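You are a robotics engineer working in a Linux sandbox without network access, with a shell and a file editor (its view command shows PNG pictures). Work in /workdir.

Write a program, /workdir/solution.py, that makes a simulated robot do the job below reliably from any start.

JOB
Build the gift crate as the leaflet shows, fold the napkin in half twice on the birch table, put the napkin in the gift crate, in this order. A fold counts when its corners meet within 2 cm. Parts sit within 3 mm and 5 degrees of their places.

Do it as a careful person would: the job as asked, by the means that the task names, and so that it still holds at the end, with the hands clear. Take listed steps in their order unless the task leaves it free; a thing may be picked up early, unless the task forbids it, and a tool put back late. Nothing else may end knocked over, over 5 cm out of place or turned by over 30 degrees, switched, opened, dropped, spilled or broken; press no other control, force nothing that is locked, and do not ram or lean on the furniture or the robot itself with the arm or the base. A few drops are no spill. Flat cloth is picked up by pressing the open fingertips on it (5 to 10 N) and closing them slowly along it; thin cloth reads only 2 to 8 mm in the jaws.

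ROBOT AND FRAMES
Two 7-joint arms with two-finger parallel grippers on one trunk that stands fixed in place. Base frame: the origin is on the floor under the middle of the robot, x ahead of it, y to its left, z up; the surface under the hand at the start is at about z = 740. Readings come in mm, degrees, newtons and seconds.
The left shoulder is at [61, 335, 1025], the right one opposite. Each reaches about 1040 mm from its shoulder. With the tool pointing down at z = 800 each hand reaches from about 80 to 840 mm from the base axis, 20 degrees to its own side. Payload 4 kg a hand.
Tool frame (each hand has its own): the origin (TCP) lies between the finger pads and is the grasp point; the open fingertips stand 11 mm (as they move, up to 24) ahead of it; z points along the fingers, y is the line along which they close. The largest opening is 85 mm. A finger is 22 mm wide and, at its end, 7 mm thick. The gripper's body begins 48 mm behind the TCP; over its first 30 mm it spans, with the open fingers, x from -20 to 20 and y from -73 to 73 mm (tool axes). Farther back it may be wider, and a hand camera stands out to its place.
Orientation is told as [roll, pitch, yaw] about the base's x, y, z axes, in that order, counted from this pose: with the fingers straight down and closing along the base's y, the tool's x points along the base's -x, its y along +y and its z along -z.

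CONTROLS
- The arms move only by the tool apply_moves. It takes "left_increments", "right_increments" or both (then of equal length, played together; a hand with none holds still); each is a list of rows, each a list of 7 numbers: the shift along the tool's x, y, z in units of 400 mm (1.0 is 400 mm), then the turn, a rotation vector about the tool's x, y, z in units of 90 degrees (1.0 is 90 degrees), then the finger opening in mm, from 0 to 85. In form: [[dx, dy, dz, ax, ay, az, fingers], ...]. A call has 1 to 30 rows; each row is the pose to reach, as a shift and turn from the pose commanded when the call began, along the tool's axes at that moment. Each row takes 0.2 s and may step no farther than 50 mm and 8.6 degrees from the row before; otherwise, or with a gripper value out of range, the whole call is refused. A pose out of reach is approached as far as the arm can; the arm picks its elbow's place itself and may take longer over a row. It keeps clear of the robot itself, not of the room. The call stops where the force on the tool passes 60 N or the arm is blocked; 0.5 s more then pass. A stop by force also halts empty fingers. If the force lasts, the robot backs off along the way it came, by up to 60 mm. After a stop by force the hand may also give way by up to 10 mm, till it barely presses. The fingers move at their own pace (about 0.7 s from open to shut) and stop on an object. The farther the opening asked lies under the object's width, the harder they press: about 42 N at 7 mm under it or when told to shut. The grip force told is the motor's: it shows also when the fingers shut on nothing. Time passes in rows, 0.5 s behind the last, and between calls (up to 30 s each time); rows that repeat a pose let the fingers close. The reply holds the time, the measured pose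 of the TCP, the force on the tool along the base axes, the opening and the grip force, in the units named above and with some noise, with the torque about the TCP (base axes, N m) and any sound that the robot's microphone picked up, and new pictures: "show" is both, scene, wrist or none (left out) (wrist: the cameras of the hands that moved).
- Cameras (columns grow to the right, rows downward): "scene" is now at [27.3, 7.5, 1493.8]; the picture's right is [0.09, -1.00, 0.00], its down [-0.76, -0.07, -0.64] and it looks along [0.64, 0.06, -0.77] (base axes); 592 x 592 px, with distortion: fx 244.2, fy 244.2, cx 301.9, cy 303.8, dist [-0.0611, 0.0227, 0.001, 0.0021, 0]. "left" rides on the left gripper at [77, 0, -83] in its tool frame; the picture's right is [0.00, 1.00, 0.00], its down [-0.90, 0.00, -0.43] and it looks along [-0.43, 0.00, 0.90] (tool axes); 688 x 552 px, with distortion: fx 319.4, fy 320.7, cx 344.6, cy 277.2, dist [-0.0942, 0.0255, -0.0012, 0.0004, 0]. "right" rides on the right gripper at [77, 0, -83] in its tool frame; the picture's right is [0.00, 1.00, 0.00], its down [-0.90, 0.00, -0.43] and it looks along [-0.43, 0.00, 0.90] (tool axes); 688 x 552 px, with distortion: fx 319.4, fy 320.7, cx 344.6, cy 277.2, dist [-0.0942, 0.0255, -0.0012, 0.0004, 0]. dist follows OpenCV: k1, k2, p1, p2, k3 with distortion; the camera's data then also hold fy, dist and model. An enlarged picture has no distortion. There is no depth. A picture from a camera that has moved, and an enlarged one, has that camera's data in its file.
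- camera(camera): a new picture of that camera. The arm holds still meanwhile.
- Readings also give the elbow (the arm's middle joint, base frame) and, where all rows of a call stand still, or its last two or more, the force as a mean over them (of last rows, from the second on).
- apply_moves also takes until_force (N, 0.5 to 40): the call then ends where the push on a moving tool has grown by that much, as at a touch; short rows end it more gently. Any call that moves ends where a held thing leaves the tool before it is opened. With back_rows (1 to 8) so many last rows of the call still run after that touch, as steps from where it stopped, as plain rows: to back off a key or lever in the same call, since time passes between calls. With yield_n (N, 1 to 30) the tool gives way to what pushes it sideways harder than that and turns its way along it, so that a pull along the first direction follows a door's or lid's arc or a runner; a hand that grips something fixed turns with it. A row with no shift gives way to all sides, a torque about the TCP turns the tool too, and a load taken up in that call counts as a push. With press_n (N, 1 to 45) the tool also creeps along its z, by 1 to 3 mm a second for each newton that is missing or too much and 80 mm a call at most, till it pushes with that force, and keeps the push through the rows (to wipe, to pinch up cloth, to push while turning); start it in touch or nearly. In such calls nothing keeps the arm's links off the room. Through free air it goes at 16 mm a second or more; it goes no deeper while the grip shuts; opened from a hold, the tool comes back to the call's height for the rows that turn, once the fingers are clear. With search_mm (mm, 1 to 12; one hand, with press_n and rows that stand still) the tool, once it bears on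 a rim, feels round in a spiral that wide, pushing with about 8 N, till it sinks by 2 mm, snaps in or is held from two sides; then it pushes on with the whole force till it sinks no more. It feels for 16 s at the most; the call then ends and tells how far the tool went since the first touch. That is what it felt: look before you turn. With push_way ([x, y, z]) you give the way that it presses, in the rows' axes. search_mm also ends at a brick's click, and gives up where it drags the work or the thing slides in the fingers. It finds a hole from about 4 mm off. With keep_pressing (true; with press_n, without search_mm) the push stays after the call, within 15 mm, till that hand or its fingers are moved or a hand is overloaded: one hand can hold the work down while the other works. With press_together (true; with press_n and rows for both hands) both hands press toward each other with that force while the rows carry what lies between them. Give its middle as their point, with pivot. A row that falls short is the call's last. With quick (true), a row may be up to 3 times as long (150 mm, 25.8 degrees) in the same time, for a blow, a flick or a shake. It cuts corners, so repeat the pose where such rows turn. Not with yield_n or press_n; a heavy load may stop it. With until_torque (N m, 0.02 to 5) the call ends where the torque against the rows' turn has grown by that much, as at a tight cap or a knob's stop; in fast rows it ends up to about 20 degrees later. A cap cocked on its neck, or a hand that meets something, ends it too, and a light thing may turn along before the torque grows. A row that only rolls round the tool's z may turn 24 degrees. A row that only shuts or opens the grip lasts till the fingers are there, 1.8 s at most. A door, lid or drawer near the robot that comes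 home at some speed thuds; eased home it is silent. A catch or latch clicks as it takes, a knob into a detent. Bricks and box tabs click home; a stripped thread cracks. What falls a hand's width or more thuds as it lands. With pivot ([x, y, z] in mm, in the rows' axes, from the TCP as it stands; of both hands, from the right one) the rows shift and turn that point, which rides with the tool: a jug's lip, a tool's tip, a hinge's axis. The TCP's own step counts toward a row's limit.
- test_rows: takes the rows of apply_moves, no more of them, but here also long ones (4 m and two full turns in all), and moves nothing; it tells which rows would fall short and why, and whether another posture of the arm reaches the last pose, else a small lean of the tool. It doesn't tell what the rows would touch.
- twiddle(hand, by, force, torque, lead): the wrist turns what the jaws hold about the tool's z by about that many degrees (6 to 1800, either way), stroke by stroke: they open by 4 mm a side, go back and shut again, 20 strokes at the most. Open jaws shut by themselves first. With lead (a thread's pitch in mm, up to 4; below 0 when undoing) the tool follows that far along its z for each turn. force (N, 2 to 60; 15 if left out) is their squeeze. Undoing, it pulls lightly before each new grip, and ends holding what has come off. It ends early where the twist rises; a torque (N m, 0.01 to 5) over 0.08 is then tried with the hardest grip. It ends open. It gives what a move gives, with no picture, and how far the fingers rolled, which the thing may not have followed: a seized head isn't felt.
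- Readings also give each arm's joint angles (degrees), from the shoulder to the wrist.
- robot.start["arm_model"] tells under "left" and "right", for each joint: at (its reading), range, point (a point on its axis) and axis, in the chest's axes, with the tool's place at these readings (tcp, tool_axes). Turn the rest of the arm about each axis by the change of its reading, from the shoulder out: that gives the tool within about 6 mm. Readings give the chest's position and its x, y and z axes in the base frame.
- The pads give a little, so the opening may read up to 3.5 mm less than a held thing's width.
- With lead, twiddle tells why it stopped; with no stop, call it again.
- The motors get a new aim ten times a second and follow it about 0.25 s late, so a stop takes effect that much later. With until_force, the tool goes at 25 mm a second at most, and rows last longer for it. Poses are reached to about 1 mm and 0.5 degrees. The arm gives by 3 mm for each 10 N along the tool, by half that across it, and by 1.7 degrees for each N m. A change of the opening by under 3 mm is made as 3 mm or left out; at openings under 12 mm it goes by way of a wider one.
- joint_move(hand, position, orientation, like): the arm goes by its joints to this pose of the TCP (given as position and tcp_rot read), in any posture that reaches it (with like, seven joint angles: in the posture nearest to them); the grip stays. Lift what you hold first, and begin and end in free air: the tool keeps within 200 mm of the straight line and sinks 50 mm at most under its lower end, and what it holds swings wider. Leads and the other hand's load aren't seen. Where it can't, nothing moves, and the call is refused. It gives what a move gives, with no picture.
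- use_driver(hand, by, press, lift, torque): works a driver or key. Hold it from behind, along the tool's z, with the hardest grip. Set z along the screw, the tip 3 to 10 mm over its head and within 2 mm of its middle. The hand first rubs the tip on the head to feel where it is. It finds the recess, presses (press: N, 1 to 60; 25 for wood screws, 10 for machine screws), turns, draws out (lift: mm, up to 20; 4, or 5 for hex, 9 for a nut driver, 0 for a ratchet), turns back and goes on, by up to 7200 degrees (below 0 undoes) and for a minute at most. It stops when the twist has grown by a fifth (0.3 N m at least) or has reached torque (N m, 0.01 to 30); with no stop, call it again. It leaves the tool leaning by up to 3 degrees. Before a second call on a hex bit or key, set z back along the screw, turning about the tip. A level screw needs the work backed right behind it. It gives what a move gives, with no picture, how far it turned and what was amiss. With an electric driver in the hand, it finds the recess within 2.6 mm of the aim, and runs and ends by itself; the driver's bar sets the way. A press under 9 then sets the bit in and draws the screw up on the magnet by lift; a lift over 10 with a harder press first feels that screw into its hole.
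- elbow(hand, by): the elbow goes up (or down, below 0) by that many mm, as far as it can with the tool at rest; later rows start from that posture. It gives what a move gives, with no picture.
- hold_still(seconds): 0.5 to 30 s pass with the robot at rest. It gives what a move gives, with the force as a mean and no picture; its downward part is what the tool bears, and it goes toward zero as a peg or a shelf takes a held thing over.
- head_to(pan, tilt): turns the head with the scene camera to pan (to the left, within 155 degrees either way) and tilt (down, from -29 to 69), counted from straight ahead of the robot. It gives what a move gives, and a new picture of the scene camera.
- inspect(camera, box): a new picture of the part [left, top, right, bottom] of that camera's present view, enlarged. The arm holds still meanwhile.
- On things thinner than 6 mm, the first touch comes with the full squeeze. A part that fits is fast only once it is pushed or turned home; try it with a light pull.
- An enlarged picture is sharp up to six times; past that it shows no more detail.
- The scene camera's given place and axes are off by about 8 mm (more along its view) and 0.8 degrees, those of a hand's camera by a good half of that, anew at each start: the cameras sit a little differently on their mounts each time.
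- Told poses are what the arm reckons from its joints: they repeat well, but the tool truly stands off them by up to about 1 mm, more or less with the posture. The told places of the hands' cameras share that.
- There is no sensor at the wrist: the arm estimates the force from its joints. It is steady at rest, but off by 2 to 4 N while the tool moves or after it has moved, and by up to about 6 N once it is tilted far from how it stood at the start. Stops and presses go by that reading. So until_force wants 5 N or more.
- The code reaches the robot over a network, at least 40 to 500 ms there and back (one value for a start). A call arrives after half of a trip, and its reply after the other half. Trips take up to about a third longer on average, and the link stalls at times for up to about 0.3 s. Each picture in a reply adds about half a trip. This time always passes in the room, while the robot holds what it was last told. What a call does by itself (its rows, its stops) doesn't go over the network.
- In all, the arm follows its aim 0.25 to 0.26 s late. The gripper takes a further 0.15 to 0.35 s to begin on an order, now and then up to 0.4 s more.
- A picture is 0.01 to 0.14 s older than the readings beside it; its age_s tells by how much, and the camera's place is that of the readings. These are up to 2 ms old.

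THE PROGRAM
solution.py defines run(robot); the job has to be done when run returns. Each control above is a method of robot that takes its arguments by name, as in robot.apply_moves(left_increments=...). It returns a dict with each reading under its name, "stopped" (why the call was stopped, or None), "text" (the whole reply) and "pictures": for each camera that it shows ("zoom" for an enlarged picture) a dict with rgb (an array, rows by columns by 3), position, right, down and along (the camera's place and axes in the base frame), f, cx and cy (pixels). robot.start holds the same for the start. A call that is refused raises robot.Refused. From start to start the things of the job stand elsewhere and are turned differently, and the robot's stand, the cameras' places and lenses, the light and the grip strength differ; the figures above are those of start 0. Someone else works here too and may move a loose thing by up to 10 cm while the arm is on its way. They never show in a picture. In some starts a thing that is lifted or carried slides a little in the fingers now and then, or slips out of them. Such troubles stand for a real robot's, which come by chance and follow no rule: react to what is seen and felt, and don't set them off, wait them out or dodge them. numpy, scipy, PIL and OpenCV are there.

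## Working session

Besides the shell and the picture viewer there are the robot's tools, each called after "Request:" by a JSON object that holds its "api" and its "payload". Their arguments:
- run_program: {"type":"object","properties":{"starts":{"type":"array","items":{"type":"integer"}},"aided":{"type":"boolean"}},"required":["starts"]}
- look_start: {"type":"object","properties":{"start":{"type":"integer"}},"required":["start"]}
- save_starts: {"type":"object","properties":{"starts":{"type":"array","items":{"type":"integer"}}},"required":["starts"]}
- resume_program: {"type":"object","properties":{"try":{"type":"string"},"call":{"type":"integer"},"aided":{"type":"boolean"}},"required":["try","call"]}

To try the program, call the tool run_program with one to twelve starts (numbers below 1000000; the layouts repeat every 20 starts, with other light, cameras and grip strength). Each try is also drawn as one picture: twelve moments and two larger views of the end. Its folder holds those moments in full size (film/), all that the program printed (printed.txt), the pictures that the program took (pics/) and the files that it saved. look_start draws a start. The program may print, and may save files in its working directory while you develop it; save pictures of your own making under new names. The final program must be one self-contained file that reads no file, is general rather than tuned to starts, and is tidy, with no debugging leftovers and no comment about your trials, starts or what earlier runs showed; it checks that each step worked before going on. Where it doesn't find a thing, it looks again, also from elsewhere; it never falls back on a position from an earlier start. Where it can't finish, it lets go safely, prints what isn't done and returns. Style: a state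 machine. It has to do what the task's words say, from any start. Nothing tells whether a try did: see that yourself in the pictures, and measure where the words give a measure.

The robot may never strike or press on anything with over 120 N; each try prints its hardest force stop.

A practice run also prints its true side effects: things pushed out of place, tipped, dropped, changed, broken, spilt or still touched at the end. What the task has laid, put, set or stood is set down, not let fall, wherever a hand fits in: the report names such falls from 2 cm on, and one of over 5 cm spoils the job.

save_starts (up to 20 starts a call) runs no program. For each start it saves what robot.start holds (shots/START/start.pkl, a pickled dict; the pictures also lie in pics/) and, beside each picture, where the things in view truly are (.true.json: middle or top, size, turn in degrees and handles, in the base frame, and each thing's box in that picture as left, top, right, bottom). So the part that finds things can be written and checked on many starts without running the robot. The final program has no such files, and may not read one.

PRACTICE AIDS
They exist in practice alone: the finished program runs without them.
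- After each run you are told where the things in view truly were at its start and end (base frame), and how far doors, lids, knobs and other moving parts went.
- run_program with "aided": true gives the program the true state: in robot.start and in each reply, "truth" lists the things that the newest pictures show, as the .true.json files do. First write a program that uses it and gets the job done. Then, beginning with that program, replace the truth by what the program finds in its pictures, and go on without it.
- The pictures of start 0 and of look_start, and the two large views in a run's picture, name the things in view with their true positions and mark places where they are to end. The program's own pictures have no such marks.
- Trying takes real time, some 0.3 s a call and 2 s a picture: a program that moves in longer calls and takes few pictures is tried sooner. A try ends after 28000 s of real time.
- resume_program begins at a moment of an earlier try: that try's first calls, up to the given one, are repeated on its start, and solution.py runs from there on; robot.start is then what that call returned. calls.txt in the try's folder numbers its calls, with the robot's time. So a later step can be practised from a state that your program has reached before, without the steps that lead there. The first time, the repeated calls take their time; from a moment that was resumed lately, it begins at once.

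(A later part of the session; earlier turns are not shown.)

```bash
cd /workdir; cat src/g_fold.py
```

```text
# ---------------------------------------------------------------- folding the napkin

PINCH_OPENING = 41.0
LEAST_PINCH = 1.4       # the jaws read at least this much with cloth well between them
CORNER_DEPTH, CORNER_INSET = 24.0, 13.0     # where a single corner is held: from its edge, and along it
END_DEPTH, END_INSET = 30.0, 20.0           # the same for the corners of the folded napkin


class Carry:
    """Both hands with cloth between their fingertips.

    A stop is their middle, then the yaw of the line from the right one to the left, and their span.
    """

    def __init__(self, left, right):
        self.hands = (left, right)
        self.stop = np.hstack(self.between(left.tip, right.tip))
        self.own_axes = [turn(UP, -self.yaw) @ hand.axes for hand in self.hands]

    @staticmethod
    def between(left, right):
        return (left + right) / 2, yaw_of(left - right), dist(left[:2], right[:2])

    @property
    def middle(self):
        return self.stop[:3]

    @property
    def yaw(self):
        return self.stop[3]

    @property
    def span(self):
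        return self.stop[4]

    def poses(self, stop):
        yaw, span = stop[3:]
        return [hand.within_reach(stop[:3] + heading(yaw) * hand.sign * span / 2, turn(UP, yaw) @ axes)
                for hand, axes in zip(self.hands, self.own_axes)]

    def go(self, *stops, step=14.0):
        """Through the stops; what a stop leaves out stays as it was."""
        poses = []
        for middle, *rest in stops:
            stop = np.array([*middle, *rest, *self.stop[3 + len(rest):]])
            count = int(max(dist(stop[:3], self.middle) / 45, abs(stop[3] - self.yaw) / 10)) + 1
            poses += [self.poses(between) for between in np.linspace(self.stop, stop, count + 1)[1:]]
            self.stop = stop
        go_together(self.hands, poses, step)
        if min(hand.width for hand in self.hands) < LEAST_PINCH / 2:
            raise Interrupted("the napkin has left the fingers")

    def stretch(self):
        """Draws the hands apart until the cloth between them is taut."""
        for _ in range(6):
            rows = [self.poses(self.stop + [0, 0, 0, 0, more]) for more in np.arange(4, 64, 4)]
            taut = command_all(dict(zip(self.hands, zip(*rows))), until_force=7)
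            self.stop[4] = dist(*(hand.tip for hand in self.hands))
            if taut or self.span > 430:
                break
        dbg('taut', round(self.span), [h.width for h in self.hands])
        self.go((self.middle, self.yaw, self.span - 2))

    def shake(self):
        """Swings the hanging cloth to and fro, so that hems and flutes fall out."""
        across = np.r_[heading(self.yaw + 90), 0, 0]
        rows = [self.poses(self.stop + across * shift) for shift in [28, 28, -28, -28] * 2 + [0] * 6]
        if command_all(dict(zip(self.hands, zip(*rows))), quick=True):
            raise Interrupted(self.hands[0].stopped)


class Folder:
    """The states that fold the napkin and lay it in the crate. Each returns the state that follows."""

    def __init__(self, work):
        self.work, self.left, self.right = work, work.left, work.right
        self.hands = (self.left, self.right)
        self.near_edge = self.left_edge = self.lane = None      # the table's edges; the y along which cloth is laid
        self.tray = self.bundle = self.carry = None
        self.corners = None     # the two that matter next, the left hand's first

    # -- seeing

    def over_table(self, x, y, height):
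        return np.array([x, y, self.work.table_z + height])

    def in_lane(self, from_edge, height):
        return self.over_table(self.near_edge + from_edge, self.lane, height)

    def travel(self, hand, pose, opening=None):
        self.work.travel(hand, pose, self.work.table_z + CARRY_HEIGHT, opening)

    def park_right(self):
        self.travel(self.right, (self.over_table(400, self.work.crate.middle[1] - 60, 280), tool_axes(-90)), 60)

    def look_at(self, point, yaw, distance):
        self.travel(self.left, self.left.within_reach(point, tool_axes(yaw), distance), 85)
        return self.left.look()

    def cloth_in(self, view, height=2.0):
        work = self.work
        grid = Grid((self.near_edge - 30, work.crate.middle[1]), (self.near_edge + 600, self.left_edge + 30),
                    work.table_z + height, 1.0)
        return Cloth(view, grid, ~work.crate.covers(grid.points) & (work.stand.gap_to(grid.points) > 0))

    def survey(self, point, distance):
        """The napkin as the left hand sees it from above a place."""
        self.park_right()
        cloth = self.cloth_in(self.look_at(point - [0, 30, 0], 90, distance))
        dbg('survey', round(cloth.area), cloth.middle, tc(self.work.robot))
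        return cloth

    def see_corners(self, guesses, inward, reach):
        """Each hand looks for its corner of one edge; the cloth lies inward (1 or -1) of the line between them."""
        yaw = yaw_of(guesses[0] - guesses[1])
        found = [find_corner(hand.look(), guess, (-hand.sign * heading(yaw), heading(yaw - 90 * inward)), reach)
                 for hand, guess in zip(self.hands, guesses)]
        return None if any(corner is None for corner in found) else np.array(found)

    # -- handling

    def inside(self, corners, inward, depth, inset):
        """The points so far from an edge and from its two corners."""
        yaw = yaw_of(corners[0] - corners[1])
        return [at_height(corner, self.work.table_z) + heading(yaw - 90 * inward) * depth - heading(yaw) * hand.sign * inset
                for hand, corner in zip(self.hands, corners)]

    def on_table(self, hand, point, yaw, lean, opening):
        """The pose with the open fingertips on the table; the hand leans otherwise than asked if the arm needs it."""
        for change in sorted(range(-30, 31, 2), key=abs):
            axes = tool_axes(yaw, lean + change)
            pose = (at_height(point, self.work.table_z) - axes[:, 2] * fingertip_reach(opening), axes)
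            if hand.reaches(*pose):
                return pose
        raise Trouble("the napkin is out of reach")

    def grasps(self, points, opening):
        """Poses that shut across the line between two points. Close together, the hands turn their cameras outward."""
        _, yaw, span = Carry.between(*points)
        turns, leans = ((0, -180), (0, 0)) if span > 190 else ((180, 0), (4, 14))
        return {hand: self.on_table(hand, point, yaw + own, lean, opening)
                for hand, point, own, lean in zip(self.hands, points, turns, leans)}

    def hover(self, poses, opening, height=60.0):
        """Brings the open hands over their poses, each from its own side."""
        room = max(0.0, 300 - (poses[self.left][0][1] - poses[self.right][0][1])) / 2
        for hand, (position, axes) in poses.items():
            beside = at_height(position, self.work.table_z + CARRY_HEIGHT) + [0, hand.sign * room, 0]
            self.travel(hand, hand.within_reach(beside, axes, 0), opening)
        go_together(self.hands, [[raised(pose, height) for pose in poses.values()]], 25)

    def pinch(self, poses, height=14.0, still=np.zeros(3)):
        """Presses the open fingertips on the cloth and shuts them along it. Tells whether all hands hold it.

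        The fingers on the side that still points to stay where they are.
        """
        go_together(list(poses), [[raised(pose, height) for pose in poses.values()]], 20)
        rows = {}
        for hand, pose in poses.items():
            hand.settle(*raised(pose, height))
            hand.feel(*raised(pose, -8), 5)
            opening, rows[hand.side + "_increments"] = hand.opening, []
            for hand.opening in (opening, *np.arange(opening, 11, -3), 0.0, 0.0, 0.0):
                rows[hand.side + "_increments"].append(
                    hand.row((hand.position + still * (opening - hand.opening) / 2, hand.axes)))
        dbg('touch', [h.tip.round() for h in poses])
        reply = self.work.robot.apply_moves(**rows, press_n=7)
        for hand in poses:
            hand.note(reply)
        dbg('pinch', [h.width for h in poses], tc(self.work.robot))
        return all(hand.width >= LEAST_PINCH for hand in poses)

    def let_go(self, *hands, opening=40.0):
        for hand in hands:
            hand.opening = opening
        command_all({hand: [hand.pose] * 3 for hand in hands})
        go_together(hands, [[hand.within_reach(hand.tip + UP * 90, hand.axes) for hand in hands]], 18)

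    def smooth_out(self):
        """Sets the pinched cloth down and opens the fingers along it, so that the pleat between them flattens."""
        for hand in self.hands:
            hand.feel(*raised(hand.pose, -10), 5)
        rows = [[0.0] * 6 + [float(width)] for width in (0, 0, *np.arange(11, PINCH_OPENING + 1, 3), PINCH_OPENING)]
        reply = self.work.robot.apply_moves(left_increments=rows, right_increments=rows, press_n=5)
        for hand in self.hands:
            hand.note(reply)
            hand.opening = PINCH_OPENING
        self.let_go(*self.hands, opening=PINCH_OPENING)

    def stroke_corners_out(self, outward):
        """Lets the held corners go and strokes their hems, which the pinch has turned back, outward."""
        held = [(hand.tip, hand.axes) for hand in self.hands]

        def poses(ahead, height):
            return [hand.within_reach(tip + outward * ahead + UP * (height + 13 * abs(axes[2, 1])), axes)
                    for hand, (tip, axes) in zip(self.hands, held)]

        for hand in self.hands:
            hand.opening = 26.0
        rows = [poses(0, 0), poses(5, 0), poses(10, 0), poses(13, 0), poses(13, 0), poses(13, 6), poses(13, 12)]
        command_all(dict(zip(self.hands, zip(*rows))))
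        dbg('opened', tc(self.work.robot))
        go_together(self.hands, [poses(24, 12), poses(35, 4)], 4)
        for hand in self.hands:
            hand.feel(hand.position + outward * 3 - UP * 14, hand.axes, 5)
        dbg('pressed', tc(self.work.robot))
        go_together(self.hands, [poses(35, 80)], 12)

    def pull(self, *tips):
        """The left hand takes what it holds through these points."""
        self.left.go(*(self.left.within_reach(tip, self.left.axes) for tip in tips), step=15)

    def lift_and_stretch(self, height):
        self.carry = carry = Carry(*self.hands)
        carry.go((carry.middle + UP * 50,), (self.in_lane(170, height), 90, carry.span - 12), step=20)
        carry.stretch()
        carry.shake()

    def along_lane(self, *stops, step=14.0):
        """Carries the cloth through stops that are given from the table's edge and over its top."""
        self.carry.go(*((self.in_lane(*stop), 90) for stop in stops), step=step)

    def over_corners(self, inward, inset, *stops, step):
        """Carries the held edge through stops that are given from the lying edge and over the table."""
        lying = [self.inside(self.corners, inward, depth, inset) for depth, _ in stops]
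        span = self.carry.span
        self.carry.go(*((middle + UP * height, yaw, min(span, own_span)) for (middle, yaw, own_span), (_, height)
                        in zip((Carry.between(*points) for points in lying), stops)), step=step)

    # -- states: out of the tray

    def get_to_know(self):
        """Sets the left camera right by the crate's pegs, and finds the table's edges."""
        work, left = self.work, self.left
        self.travel(self.right, (self.over_table(400, work.crate.middle[1] - 330, 320), tool_axes(-90)), 60)
        left.take_posture(self.over_table(430, 300, 320), 90)
        views = [self.look_at(work.crate.middle + UP * PEG_HEIGHT, yaw, distance)
                 for yaw, distance in ((0, 140), (20, 330), (90, 230), (180, 130), (225, 310))]
        mount, fit = calibrate_on_pegs(views, work.crate, work.built)
        dbg('mount L', mount, fit)
        left.mount = mount
        inside = self.over_table(420, work.crate.middle[1] + 370, 0)
        view = self.look_at(inside, 90, 360)
        view.cast = left.cast = colour_cast(view, work.stand)
        dbg('cast', left.cast)
        self.near_edge = inside[0] - table_edge(view, inside, heading(180), 245)
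        inside = self.over_table(self.near_edge + 170, inside[1] + 200, 0)
        self.left_edge = inside[1] + table_edge(view, inside, heading(90), 230)
        crate_end = work.crate.pegs()[:, 1].max() + 20
        self.lane = max(crate_end + 215, min(self.left_edge - 285, 335))
        dbg('edges', self.near_edge, self.left_edge, self.lane)
        self.bundle = self.cloth_in(view, 25).middle
        return self.free_corner

    def free_corner(self):
        """Takes the bundle's near left corner by its crest and lays it out in front of the tray."""
        left = self.left
        view = self.look_at(at_height(self.bundle, self.work.table_z + TRAY_HEIGHT), 180, 200)
        self.tray, fit = find_tray(view, at_height(self.cloth_in(view, 22).middle, self.work.table_z + TRAY_HEIGHT), 25)
        ahead, aside = heading(self.tray.yaw), heading(self.tray.yaw + 90)
        dbg('tray', self.tray.middle, self.tray.yaw, fit)
        crest = self.tray.middle - ahead * 69 + aside * 83
        axes = tool_axes(self.tray.yaw + 180)
        pose = (at_height(crest, self.work.table_z + 20) - axes[:, 2] * 24, axes)
        self.travel(left, raised(pose, 70), 56)
        left.go(pose, step=12)
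        left.opening = 0.0
        left.note(self.work.robot.apply_moves(left_increments=[[0.0] * 6 + [float(w)] for w in (48, 40, 32, 24, 16, 0, 0, 0)]))
        dbg('snatch', left.width)
        goal = crest - ahead * 97 + aside * 31
        goal[1] = min(goal[1], self.left_edge - 35)
        self.pull(self.over_table(*crest[:2], 50), self.over_table(*goal[:2], 50), self.over_table(*goal[:2], 6))
        self.let_go(left, opening=60)
        return self.draw_out

    def draw_out(self):
        """Draws the napkin out of the tray by its near right corner."""
        left = self.left
        ahead, aside = heading(self.tray.yaw), heading(self.tray.yaw + 90)
        cloth = self.cloth_in(self.look_at(self.tray.middle - ahead * 40, self.tray.yaw + 180, 200), TRAY_HEIGHT)
        point = cloth.farthest(-aside - ahead) + ahead * 18 + aside * 38
        pose = self.on_table(left, point, self.tray.yaw + 180, 0, 60)
        self.travel(left, raised(pose, 80), 60)
        self.pinch({left: pose}, 28)
        goal = self.over_table(self.near_edge + 140, max(self.lane - 130, min(point[1] - 110, 270)), 56)
        self.pull(self.over_table(*point[:2], 56), goal, goal - UP * 51)
        self.let_go(left, opening=60)
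        return self.spread

    def spread(self):
        """Lifts the napkin near two corners, stretches it and draws it over the table's edge, which smooths it."""
        cloth = self.survey(self.in_lane(200, 0), 330)
        corners = [cloth.farthest(heading(135)), cloth.farthest(heading(225))]
        aside = unit(corners[0] - corners[1])
        points = [cloth.border(point, aside * hand.sign, 20) - aside * hand.sign * 14
                  for hand, point in zip(self.hands, self.inside(corners, 1, 55, 40))]
        poses = self.grasps(points, 56)
        self.hover(poses, 56)
        self.pinch(poses, 20)
        self.lift_and_stretch(290)
        dbg('hang', tc(self.work.robot), [h.tip.round() for h in self.hands])
        self.along_lane((-18, 270), step=22)
        self.along_lane((-18, 210), (60, 190), (240, 32), (265, 10))
        self.let_go(*self.hands)
        return self.take_corners

    # -- states: the first fold

    def take_corners(self):
        """Takes the two near corners, each between a finger on the cloth and a finger on the bare table."""
        cloth = self.survey(self.in_lane(170, 0), 290)
        corners = [cloth.farthest(heading(135)), cloth.farthest(heading(225))]
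        self.hover(self.grasps(self.inside(corners, 1, 2, CORNER_INSET), 44), 44)
        corners = self.see_corners(corners, 1, 30)
        if corners is None or not 295 < dist(*corners) < 330:
            return self.spread
        self.pinch(self.grasps(self.inside(corners, 1, CORNER_DEPTH - 22, CORNER_INSET), 44),
                   still=heading(yaw_of(corners[0] - corners[1]) - 90))
        self.lift_and_stretch(315)
        return self.lay_half

    def lay_half(self):
        """Smooths the hanging napkin over the table's edge, then lays its lower half down, free edge away."""
        self.along_lane((-18, 315), step=22)
        self.along_lane((-18, 200), (100, 170), (250, 150))
        self.along_lane((262, 310), step=20)
        self.along_lane((262, 290), (215, 235), (130, 170), (25, 155))
        dbg('half laid', tc(self.work.robot))
        self.corners = self.see_corners([self.in_lane(215, 2) + [0, side * 157, 0] for side in (1, -1)], -1, 50)
        if self.corners is None:
            raise Trouble("no corners")
        return self.close_half

    def close_half(self):
        """Brings the held corners onto the lying ones."""
        self.over_corners(-1, 11, (160, 136 + LIFT), (115, 95 + LIFT), (72, 48 + LIFT), step=12)
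        dbg('near', tc(self.work.robot))
        corners = self.see_corners(self.corners, -1, 25)
        if corners is not None:
            self.corners = corners
        self.over_corners(-1, 11, (36, 16 + LIFT / 2), (22, 4), step=6)
        dbg('landed', tc(self.work.robot), [h.tip.round() for h in self.hands])
        self.stroke_corners_out(heading(self.carry.yaw - 90))
        dbg('FOLDED 1', tc(self.work.robot))
        return self.take_end

    # -- states: the second fold

    def take_right_edge(self, cloth, depth):
        yaw = cloth.weave(cloth.middle, 200)
        corners = [cloth.farthest(heading(yaw - 45)), cloth.farthest(heading(yaw - 135))]
        self.hover(self.grasps(self.inside(corners, -1, depth, END_INSET), PINCH_OPENING), PINCH_OPENING)
        corners = self.see_corners(corners, -1, 30)
        if corners is None:
            raise Trouble("no corners")
        self.pinch(self.grasps(self.inside(corners, -1, depth, END_INSET), PINCH_OPENING))
        self.carry = Carry(*self.hands)

    def take_end(self):
        """Pinches both layers near the half's right end and lifts it clear of the table."""
        self.take_right_edge(self.survey(self.in_lane(150, 0), 270), END_DEPTH)
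        carry = self.carry
        carry.go((carry.middle + heading(carry.yaw + 90) * 15 + UP * 70,), step=10)
        dbg('up', tc(self.work.robot))
        return self.lay_quarter

    def lay_quarter(self):
        """Lays the lower end of the hanging half down, free edge to the right."""
        carry = self.carry

        def stop(to_left, height):
            return self.in_lane(150, height) + [0, to_left - 150, 0], 0

        carry.go(stop(30, 315), step=16)
        carry.stretch()
        dbg('hang', tc(self.work.robot))
        carry.go(stop(-10, 300), stop(0, 275), stop(75, 195), stop(185, 140))
        dbg('laid', tc(self.work.robot))
        self.corners = self.see_corners([self.in_lane(150 + side * 78, 2) - [0, 120, 0] for side in (1, -1)], -1, 60)
        if self.corners is None:
            raise Trouble("no corners")
        return self.close_quarter

    def close_quarter(self):
        """Brings the held end onto the lying one; its hem meets it first and is laid down backward."""
        self.over_corners(-1, END_INSET, (130, 125), (60, 62), step=12)
        dbg('near', tc(self.work.robot))
        corners = self.see_corners(self.corners, -1, 25)
        if corners is not None:
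            self.corners = corners
        self.over_corners(-1, END_INSET, (14, 26), (12, 17), (END_DEPTH - 6, 6), step=6)
        dbg('landed', tc(self.work.robot), [h.tip.round() for h in self.hands])
        self.smooth_out()
        dbg('FOLDED 2', tc(self.work.robot))
        return self.take_quarter

    # -- states: into the crate

    def take_quarter(self):
        """Pinches all layers near the corners, which keeps them together."""
        self.take_right_edge(self.survey(self.carry.middle + [0, 40, 0], 220), 36)
        carry = self.carry
        inward = heading(carry.yaw + 90)
        carry.go((carry.middle + inward * 10 + UP * 40,), (carry.middle + inward * 50 + UP * 150,), step=12)
        dbg('hang', tc(self.work.robot), [h.width for h in self.hands])
        return self.put_in_crate

    def put_in_crate(self):
        """Lowers the hanging quarter beside the left wall and lays it down across the floor."""
        carry, crate = self.carry, self.work.crate
        yaw = nearest_turn(crate.yaw, 0, 90)

        def stop(to_right, height):
            return crate.middle + heading(yaw - 90) * to_right + UP * height, yaw

        carry.go((at_height(carry.middle, crate.middle[2] + 200),), stop(-65, 200), step=20)
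        dbg('over', tc(self.work.robot))
        carry.go(stop(-72, 125), stop(-65, 100), stop(25, 40), stop(56, 28), stop(44, 8), step=10)
        dbg('down', tc(self.work.robot), crate.middle)
        self.smooth_out()
        dbg('IN', tc(self.work.robot))
        self.park_right()
        self.look_at(crate.middle, 0, 200)
        return None

    def recover(self):
        dbg(st(self.left)); dbg(st(self.right))
        raise Trouble("stopped")
LIFT=15
```

```bash
cd /workdir; for f in util lib30 lib31 lib34 lib38 lib40; do echo "#### $f"; cat dev/$f.py; done; cat dev/var; cat dev/mk
```

```text
#### util
def thing(r,name):
    for t in r.get('truth',[]):
        if t['name']==name and 'centre' in t: return t
def nap(r):
    t=thing(r,'napkin')
    return None if t is None else (np.array(t['own_corners']).astype(int).tolist(),t['top_z'],t['lies_open'])
def dbg(*a):
    with open('log.txt','a') as f: print(*a,file=f)
def st(h): return f"t={h.reply['time_s']} {h.side} p={h.position} rot={h.reply[h.side+'_tcp_rot']} F={h.reply[h.side+'_ft_force']} w={h.width} q={np.round(h.joints).astype(int).tolist()} stop={h.stopped and h.stopped[:90]}"
np.set_printoptions(precision=2,suppress=True,linewidth=200)
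def tc(robot):
    if 'truth' not in robot.start: return ''
    t=thing(robot.camera(camera='scene'),'napkin')
    if t is None: return 'unseen'
    C=np.array(t['own_corners']); return f"T{C.astype(int).tolist()} d03={dist(C[0],C[3]):.0f} d12={dist(C[1],C[2]):.0f} all={max(dist(a,b) for a in C for b in C):.0f}"
def drive(work,state):
    try:
        while state:
            work.visits[state.__name__] += 1
            if work.visits[state.__name__] > 8: raise Trouble(f"{state.__name__} keeps failing")
            try:
                dbg('-', state.__name__); state = state()
            except Interrupted as why:
                dbg('INTERRUPTED', why); state = state.__self__.recover
    except Trouble as trouble:
        dbg('TROUBLE',trouble)
def restore(robot,built=0):
    w=Work(robot); w.built=built
    c=thing(robot.camera(camera='scene'),'gift crate')
    S=min(SAVED,key=lambda s:dist(s['crate'][0][:2],c['centre'][:2])) if c else SAVED[0]
    w.crate=Crate(*S['crate']); w.stand=Stand(*S['stand']); f=Folder(w)
    if S['mount']:
        w.left.mount=np.array(S['mount']); w.left.cast=np.array(S['cast']); f.near_edge,f.left_edge,f.lane=S['edges']; f.tray=Tray(*S['tray'])
        w.right.mount=np.array(S['mountR']); w.right.cast=np.array(S['castR']); dbg('mount',w.right.mount,w.right.cast)
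        dbg('mount L',w.left.mount); dbg('cast',w.left.cast); dbg('edges',*S['edges']); dbg('tray',f.tray.middle,f.tray.yaw)
    return w,f
def spy(robot,P,half=90):
    v=View(robot.camera(camera='scene')['pictures']['scene'])
    u,w=v.project(np.array(P,float)); u=np.clip(u,half,592-half); w=np.clip(w,half,592-half)
    robot.inspect(camera='scene',box=[int(u-half),int(w-half),int(u+half),int(w+half)])
def shake(carry,v,n=2,hold=2):
    rows=[]
    for k in range(n):
        for sg in (1,-1): rows+=[carry.poses(carry.stop+np.r_[np.array(v)*sg,0,0,0])]*hold
    rows+=[carry.poses(carry.stop)]*4
    s=command_all(dict(zip(carry.hands,zip(*rows))),quick=True); dbg('shake',v,hold,s,[h.width for h in carry.hands],tc(carry.hands[0].robot))
def corners(robot): return np.array(thing(robot.camera(camera='scene'),'napkin')['own_corners'],float)
def unpinch(f,hands,opening,press=5):
    rows=[[0.0]*6+[float(x)] for x in (0,0,*np.arange(12,opening+1,3),opening,opening)]
    r=f.work.robot.apply_moves(**{h.side+'_increments':rows for h in hands},**({'press_n':press} if press else {}))
    for h in hands: h.note(r); h.opening=opening
def mark(robot,name): dbg('MARK',name,robot.hold_still(seconds=0.5)['time_s'])
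#### lib30
def press_drag(f,ways,press=5,step=12):
    """ways: hand -> list of table points, the first is where it comes down"""
    H=list(ways); z=f.work.table_z; P={}
    for h,W in ways.items():
        ax=tool_axes(90*h.sign); P[h]=[h.within_reach(at_height(p,z),ax) for p in W]
        f.travel(h,h.within_reach(at_height(W[0],z+70),ax),0)
    go_together(H,[[raised(P[h][0],22) for h in H]],20)
    for h in H: h.feel(*raised(P[h][0],-8),5)
    rows={h:[] for h in H}
    for k in range(1,len(P[H[0]])):
        n=int(max(max(dist(P[h][k][0],P[h][k-1][0])/step,h.way(P[h][k-1],P[h][k])[1]/5) for h in H))+1
        for h in H:
            at=h.way(P[h][k-1],P[h][k])[0]; rows[h]+=[at(s) for s in np.linspace(0,1,n+1)[1:]]
    while rows[H[0]]:
        dz={h:h.tip[2]-z for h in H}
        s=command_all({h:[raised(p,dz[h]) for p in rows[h][:25]] for h in H},press_n=press); rows={h:r[25:] for h,r in rows.items()}
        if s: dbg('drag stop',s)
    dbg('dragged',[h.tip.round() for h in H],tc(f.work.robot))
    go_together(H,[[h.within_reach(h.tip+UP*70,h.axes) for h in H]],15)
def snatch(f):
    left=f.left; robot=f.work.robot
    ahead, aside = heading(f.tray.yaw), heading(f.tray.yaw + 90)
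    crest = f.tray.middle - ahead * 69 + aside * 83
    axes = tool_axes(f.tray.yaw + 180)
    pose = (at_height(crest, f.work.table_z + 20) - axes[:, 2] * 24, axes)
    f.travel(left, raised(pose, 70), 56); left.go(pose, step=12); left.opening = 0.0
    left.note(robot.apply_moves(left_increments=[[0.0] * 6 + [float(w)] for w in (48, 40, 32, 24, 16, 0, 0, 0)]))
    c1=f.tray.middle-ahead*80-aside*92; dbg('snatch',left.width,left.tip.round(),tc(robot))
    x=f.near_edge+35; y=f.lane+135
    f.pull(f.over_table(*crest[:2],45),f.over_table(*(crest-ahead*70)[:2],35),f.over_table(x,y,25),f.over_table(x,y,5))
    f.let_go(left,opening=40); dbg('pulled',x,y,tc(robot))
def setup(robot):
    work=Work(robot); L,R=work.left,work.right; work.built=0
    L.rise(1060); L.go((np.array([400, 420, 1080.0]), tool_axes(40)))
    R.rise(1060); R.take_posture(np.array([450, -380, 1060.0]), -90)
    Builder(work,None).get_to_know(); f=Folder(work); f.get_to_know()
    view=f.look_at(at_height(f.bundle,756),180,200)
    f.tray,fit=find_tray(view,at_height(f.cloth_in(view,22).middle,756),25); dbg('tray',f.tray.middle,f.tray.yaw,fit)
    return work,f
def target(f):
    p3=f.in_lane(318,0)+[0,142,0]; p2=p3-[0,284,0]
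    while min(f.tray.gap_to(p3),f.tray.gap_to(p2))<24: p3[0]-=1; p2[0]-=1
    x=max(f.near_edge+22,p3[0]-284); dbg('far',p3[0]-f.near_edge)
    return np.array([[x,p3[1],740],[x,p2[1],740],p2,p3])
def stretch(f,S,i,j):
    C=corners(f.work.robot); m=C.mean(0); ways={}
    for h,k in zip(f.hands,(i,j)):
        ways[h]=[C[k]+unit(at_height(m-C[k],0))*25,S[k]]
    press_drag(f,ways)
    f.survey(f.in_lane(180,0),330)
def sides(robot):
    C=corners(robot); return np.array([dist(C[k],C[k-1]) for k in range(4)])
def flatten(f):
    f.survey(f.in_lane(180,0)+[0,30,0],330); S=target(f)
    for k in range(4):
        stretch(f,S,*((0,1),(3,2))[k%2]); s=sides(f.work.robot); dbg('sides',s.round())
        if s.min()>311: return True
#### lib31
def grasps(f,points,opening=41.0):
    _,yaw,span=Carry.between(*points)
    turns,leans=((0,-180),(0,0)) if span>190 else ((180,-180),(17,-8))
    return {h:f.on_table(h,p,yaw+t,l,opening) for h,p,t,l in zip(f.hands,points,turns,leans)}
def take(f,points,opening=41.0):
    P=grasps(f,points,opening); f.hover(P,opening); f.pinch(P); f.carry=Carry(*f.hands); return f.carry
def wipe(f,y,end):
    c=f.carry
    def stop(x,h): return (f.over_table(f.near_edge+x,y,h),90)
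    c.go(stop(-15,185),step=18); dbg('hang',tc(f.work.robot))
    c.go(stop(-15,60),stop(25,25),step=12); c.go(stop(120,14),stop(end,6),step=12)
    dbg('laid',tc(f.work.robot))
    f.let_go(*f.hands,opening=36)
def fold1(f):
    robot=f.work.robot; C=corners(robot); a,b=(C[0]+C[3])/2,(C[1]+C[2])/2; u=unit(a-b)
    c=take(f,[a-u*INSET,b+u*INSET],OP1); span=c.span
    c.go((c.middle+UP*185,),step=12); dbg('up',tc(robot))
    wipe(f,max(230,f.work.crate.pegs()[:,1].max()+205),262); dbg('FOLDED 1',tc(robot))
    f.survey(f.in_lane(195,0)-[0,50,0],280); mark(robot,'half')
def half(f):
    C=corners(f.work.robot); a,b=(C[0]+C[3])/2,(C[1]+C[2])/2; return a,b
def fold2(f):
    robot=f.work.robot; a,b=half(f); m=(a+b)/2; n=np.cross(unit(a-b),UP)
    c=take(f,[m+n*(150-CIN),m+n*INSET],OP2)
    c.go((c.middle+UP*70,),(c.middle+UP*185,45),step=12); dbg('up',tc(robot))
    wipe(f,250,215); dbg('FOLDED 2',tc(robot))
    f.survey(f.over_table(f.near_edge+150,250,0),200); mark(robot,'quarter')
INSET=17; OP1=33; OP2=38; CIN=21
#### lib34
def staged(f,poses,press=7,height=14.0,stages=(0.6,0.27,0)):
    H=list(poses); robot=f.work.robot
    go_together(H,[[raised(p,height) for p in poses.values()]],20)
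    for h,p in poses.items():
        h.settle(*raised(p,height)); h.feel(*raised(p,-8),5)
    rows={}
    for h in H:
        op=h.opening; W=[op]
        for s in stages:
            W+=list(np.linspace(W[-1],max(op*s,12),6)[1:]) if s else [12,0,0]
            W+=[W[-1]]*3
        rows[h.side+'_increments']=[[0.0]*6+[float(x)] for x in W]
    r=robot.apply_moves(**rows,press_n=press)
    for h in H: h.note(r); h.opening=0.0
    dbg('pinch',[h.width for h in H],tc(robot))
def take2(f,points,ops,turns,leans,**kw):
    _,yaw,span=Carry.between(*points)
    P={h:f.on_table(h,p,yaw+t,l,o) for h,p,t,l,o in zip(f.hands,points,turns,leans,ops)}
    room=max(0.0,300-(P[f.left][0][1]-P[f.right][0][1]))/2
    for (h,(p,ax)),o in zip(P.items(),ops):
        f.travel(h,h.within_reach(at_height(p,f.work.table_z+CARRY_HEIGHT)+[0,h.sign*room,0],ax,0),o)
    go_together(f.hands,[[raised(p,60) for p in P.values()]],25)
    staged(f,P,**kw); f.carry=Carry(*f.hands); return f.carry
def looks(f,P=None):
    for h in f.hands: h.look()
    spy(f.work.robot,f.carry.middle-UP*50 if P is None else P,60)
def guarded(body):
    def run(robot):
        w,f=restore(robot)
        try: body(w,f,robot)
        except (Interrupted,Trouble) as e:
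            dbg('int',e); [dbg('int',st(h),h.reply[h.side+'_elbow']) for h in f.hands]; dbg('int',f.left.reply['text'][:900].replace('\n',' '))
            for h in f.hands: h.look()
    return run
def fold1b(f,span=290):
    robot=f.work.robot; C=corners(robot); a,b=(C[0]+C[3])/2,(C[1]+C[2])/2; u=unit(a-b)
    c=take2(f,[a-u*INSET,b+u*INSET],(OP1,OP1),(0,-180),(0,0),stages=(0,)); dbg('span',c.span)
    c.go((c.middle+UP*20,c.yaw,span),(c.middle+UP*185,),step=12); dbg('up',[h.reply[h.side+'_ft_force'] for h in f.hands],tc(robot))
    wipe(f,max(230,f.work.crate.pegs()[:,1].max()+205),262); dbg('FOLDED 1',tc(robot))
    f.survey(f.in_lane(195,0)-[0,50,0],280); mark(robot,'half')
def fold2b(f,ins=15,cin=20,ops=(60,60),press=12,dy=0,more=2,leans=(2,6)):
    robot=f.work.robot
    a,b=half(f); m=(a+b)/2+[0,dy,0]; n=np.cross(unit(a-b),UP)
    c=take2(f,[m+n*(WIDE-cin),m+n*ins],ops,(180,0),leans,press=press)
    c.go((c.middle+UP*20,c.yaw,c.span+more),(c.middle+UP*170,),step=12); dbg('up',[h.width for h in f.hands],[h.tip.round() for h in f.hands],tc(robot)); looks(f); mark(robot,'hang')
    sweep(f)
def sweep(f):
    robot=f.work.robot; c=f.carry
    x=c.middle[0]; S=lambda y,h:(f.over_table(x,y,h),)
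    c.go(S(290,165),S(275,130),S(245,95),S(180,35),step=12); dbg('swept',tc(robot))
    c.go(S(130,20),S(105,6),step=12); dbg('laid',tc(robot))
    f.let_go(*f.hands,opening=36); dbg('FOLDED 2',tc(robot))
    f.survey(f.over_table(x+30,170,0),200); mark(robot,'quarter')
WIDE=152
def fold2c(f,ins=7,cin=11,ops=(60,60),press=9,dy=0,more=2,leans=(8,-6)):
    robot=f.work.robot
    a,b=half(f); m=(a+b)/2+[0,dy,0]; n=np.cross(unit(a-b),UP)
    c=take2(f,[m+n*(WIDE-cin),m+n*ins],ops,(180,-180),leans,press=press)
    c.go((c.middle+UP*20,c.yaw,c.span+more),(c.middle+UP*170,),step=12); dbg('up',[h.width for h in f.hands],[h.tip.round() for h in f.hands],tc(robot)); looks(f); mark(robot,'hang')
    y=200
    def stop(x,h): return (f.over_table(f.near_edge+x,y,h),90)
    c.go((f.over_table(f.near_edge+120,y,170),90),stop(-20,170),step=18); dbg('hang',tc(robot))
    c.go(stop(-20,55),stop(25,25),step=12); c.go(stop(120,14),stop(235,6),step=12); dbg('laid',tc(robot))
    f.let_go(*f.hands,opening=36); dbg('FOLDED 2',tc(robot))
    f.survey(f.over_table(f.near_edge+170,y,0),200); mark(robot,'quarter')
def sweep_up(f):
    robot=f.work.robot; c=f.carry
    x=c.middle[0]+30; S=lambda y,h:(f.over_table(x,y,h),)
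    c.go(S(110,170),S(115,150),S(135,120),S(165,90),S(220,35),step=12); dbg('swept',tc(robot))
    c.go(S(270,20),S(295,6),step=12); dbg('laid',tc(robot))
    f.let_go(*f.hands,opening=36); dbg('FOLDED 2',tc(robot))
    f.survey(f.over_table(x+30,230,0),200); mark(robot,'quarter')
#### lib38
def layout(robot):
    c=thing(robot.start,'gift crate') or thing(robot.camera(camera='scene'),'gift crate')
    return min(LAYOUTS,key=lambda s:dist(LAYOUTS[s]['crate'][0][:2],c['centre'][:2]))
def quick(robot,fresh=True):
    w=Work(robot); w.built=0; L,R=w.left,w.right
    if fresh:
        L.rise(1060); L.go((np.array([400, 420, 1080.0]), tool_axes(40)))
        R.rise(1060); R.take_posture(np.array([450, -380, 1060.0]), -90)
    w.layout=layout(robot) if fresh else int(LAY); S=LAYOUTS[w.layout]; w.crate=Crate(*S['crate']); w.stand=Stand(*S['stand']); f=Folder(w)
    f.near_edge,f.left_edge=S['edges']; f.tray=Tray(*S['tray']); crate_end=w.crate.pegs()[:,1].max()+20; f.lane=max(crate_end+215,min(f.left_edge-285,335))
    if fresh: L.take_posture(f.over_table(430,300,320),90)
    dbg('mount L',L.mount); dbg('cast',L.cast); dbg('edges',f.near_edge,f.left_edge,f.lane); dbg('tray',f.tray.middle,f.tray.yaw)
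    return w,f
def scratch(body,fresh=True):
    def run(robot):
        w,f=quick(robot,fresh)
        try: body(w,f,robot)
        except (Interrupted,Trouble) as e:
            dbg('int',e); [dbg('int',st(h),h.reply[h.side+'_elbow']) for h in f.hands]
            for h in f.hands: dbg('int',[l for l in h.reply['text'].split('\n') if 'row' in l])
            for h in f.hands: h.look()
    return run
def snatch2(f,at,turned,opening,height,to):
    left=f.left; robot=f.work.robot
    ahead, aside = heading(f.tray.yaw), heading(f.tray.yaw + 90)
    crest = f.tray.middle + ahead * at[0] + aside * at[1]
    axes = tool_axes(f.tray.yaw + turned)
    pose = left.within_reach(at_height(crest, f.work.table_z + height),axes)
    f.travel(left, raised(pose, 70), opening); left.go(pose, step=12); left.opening = 0.0
    left.note(robot.apply_moves(left_increments=[[0.0] * 6 + [float(w)] for w in (*range(opening-8,15,-8), 0, 0, 0)]))
    dbg('snatch',at,left.width,left.tip.round(),tc(robot))
    x=f.near_edge+to[0]; y=f.lane+to[1]
    f.pull(f.over_table(*crest[:2],45),f.over_table(*(crest-ahead*70)[:2],35),f.over_table(x,y,25),f.over_table(x,y,5))
    f.let_go(left,opening=40); dbg('pulled',x,y,tc(robot))
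#### lib40
def plough(f,poses,still,press=7,height=14.0):
    H=list(poses); robot=f.work.robot
    go_together(H,[[raised(p,height) for p in poses.values()]],20)
    for h,p in poses.items():
        h.settle(*raised(p,height)); h.feel(*raised(p,-8),5)
    rows={}
    for h in H:
        op=h.opening; R=[]
        for h.opening in (op,op,*np.arange(op,11,-3),12,0,0,0):
            R.append(h.row((h.position+still*(op-max(h.opening,5))/2,h.axes)))
        rows[h.side+'_increments']=R
    r=robot.apply_moves(**rows,press_n=press)
    for h in H: h.note(r)
    dbg('pinch',[h.width for h in H],[h.tip.round() for h in H],tc(robot))
def take_quarter(f,depth,op,cloth=None,ins=(18,24),press=7):
    robot=f.work.robot; C=corners(robot).mean(0)
    cloth=f.survey(at_height(C+[78,78,0],740),200); yaw=cloth.weave(cloth.middle,200); u,n=heading(yaw),heading(yaw+90)
    far,near=cloth.border(cloth.middle+n*50,u),cloth.border(cloth.middle+n*50,-u)
    pts=[cloth.border(p,n,10)+n*(op/2-depth) for p in (far-u*ins[0],near+u*ins[1])]; dbg('pinch at',np.round(pts),yaw)
    yaw=Carry.between(*pts)[1]
    P={h:f.on_table(h,p,yaw+t,l,op) for h,p,t,l in zip(f.hands,pts,(180,-180),(14,-8))}
    f.hover(P,op); plough(f,P,-heading(yaw+90),press); [h.look() for h in f.hands]; c=f.carry=Carry(*f.hands)
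    c.go((c.middle+UP*50-n*15,),(c.middle+UP*170-n*90,),step=12); dbg('up',[h.width for h in f.hands],[h.tip.round() for h in f.hands],tc(robot)); looks(f); mark(robot,'lifted')
# usage: var eN "python assignments" ; builds solution from libs + dev/eN.py
cd /workdir; (cat dev/layouts.py dev/lib30.py dev/lib31.py dev/lib34.py dev/lib38.py $(ls dev/lib4*.py 2>/dev/null) dev/$1.py; echo "$2") > dev/evar.py; bash dev/mk evar 053_start121,053_start123,053_start137,053_start138
# usage: mk eN [run to restore from]
cd /workdir; cat src/*.py dev/util.py dev/$1.py > solution.py
if [ -n "$2" ]; then python3 - $2 >> solution.py <<'F'
import sys
exec(open('dev/off.py').read())
out={}
for r in sys.argv[1].split(','):
    s=run_start(r); c=tcrate(s); k=tstand(s); L=open(f'runs/{r}/log.txt').read()
    e=re.search(r'edges (.*)',L); t=re.search(r'tray \[(.*?)\] (\S+)',L)
    out[r]=dict(mountR=run_mount(r).tolist(),castR=[float(x) for x in re.findall(r'\[([^\]]*)\]',[l for l in L.split('\n') if l.startswith('mount [')][0])[-1].split()] if '\nmount [' in '\n'+L else [0.05,-0.1],crate=(c.middle.tolist(),c.yaw),stand=(k.corner.tolist(),yaw_of(k.axes[:,0])),mount=logvec(r,'mount L').tolist() if 'mount L' in L else None,cast=logvec(r,'cast').tolist() if e else None,
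      edges=[float(x) for x in e.group(1).split()] if e else None,tray=([float(x) for x in t.group(1).split()],float(t.group(2))) if t else None)
print('SAVED=',list(out.values()))
F
fi
python3 -c "import solution"
```

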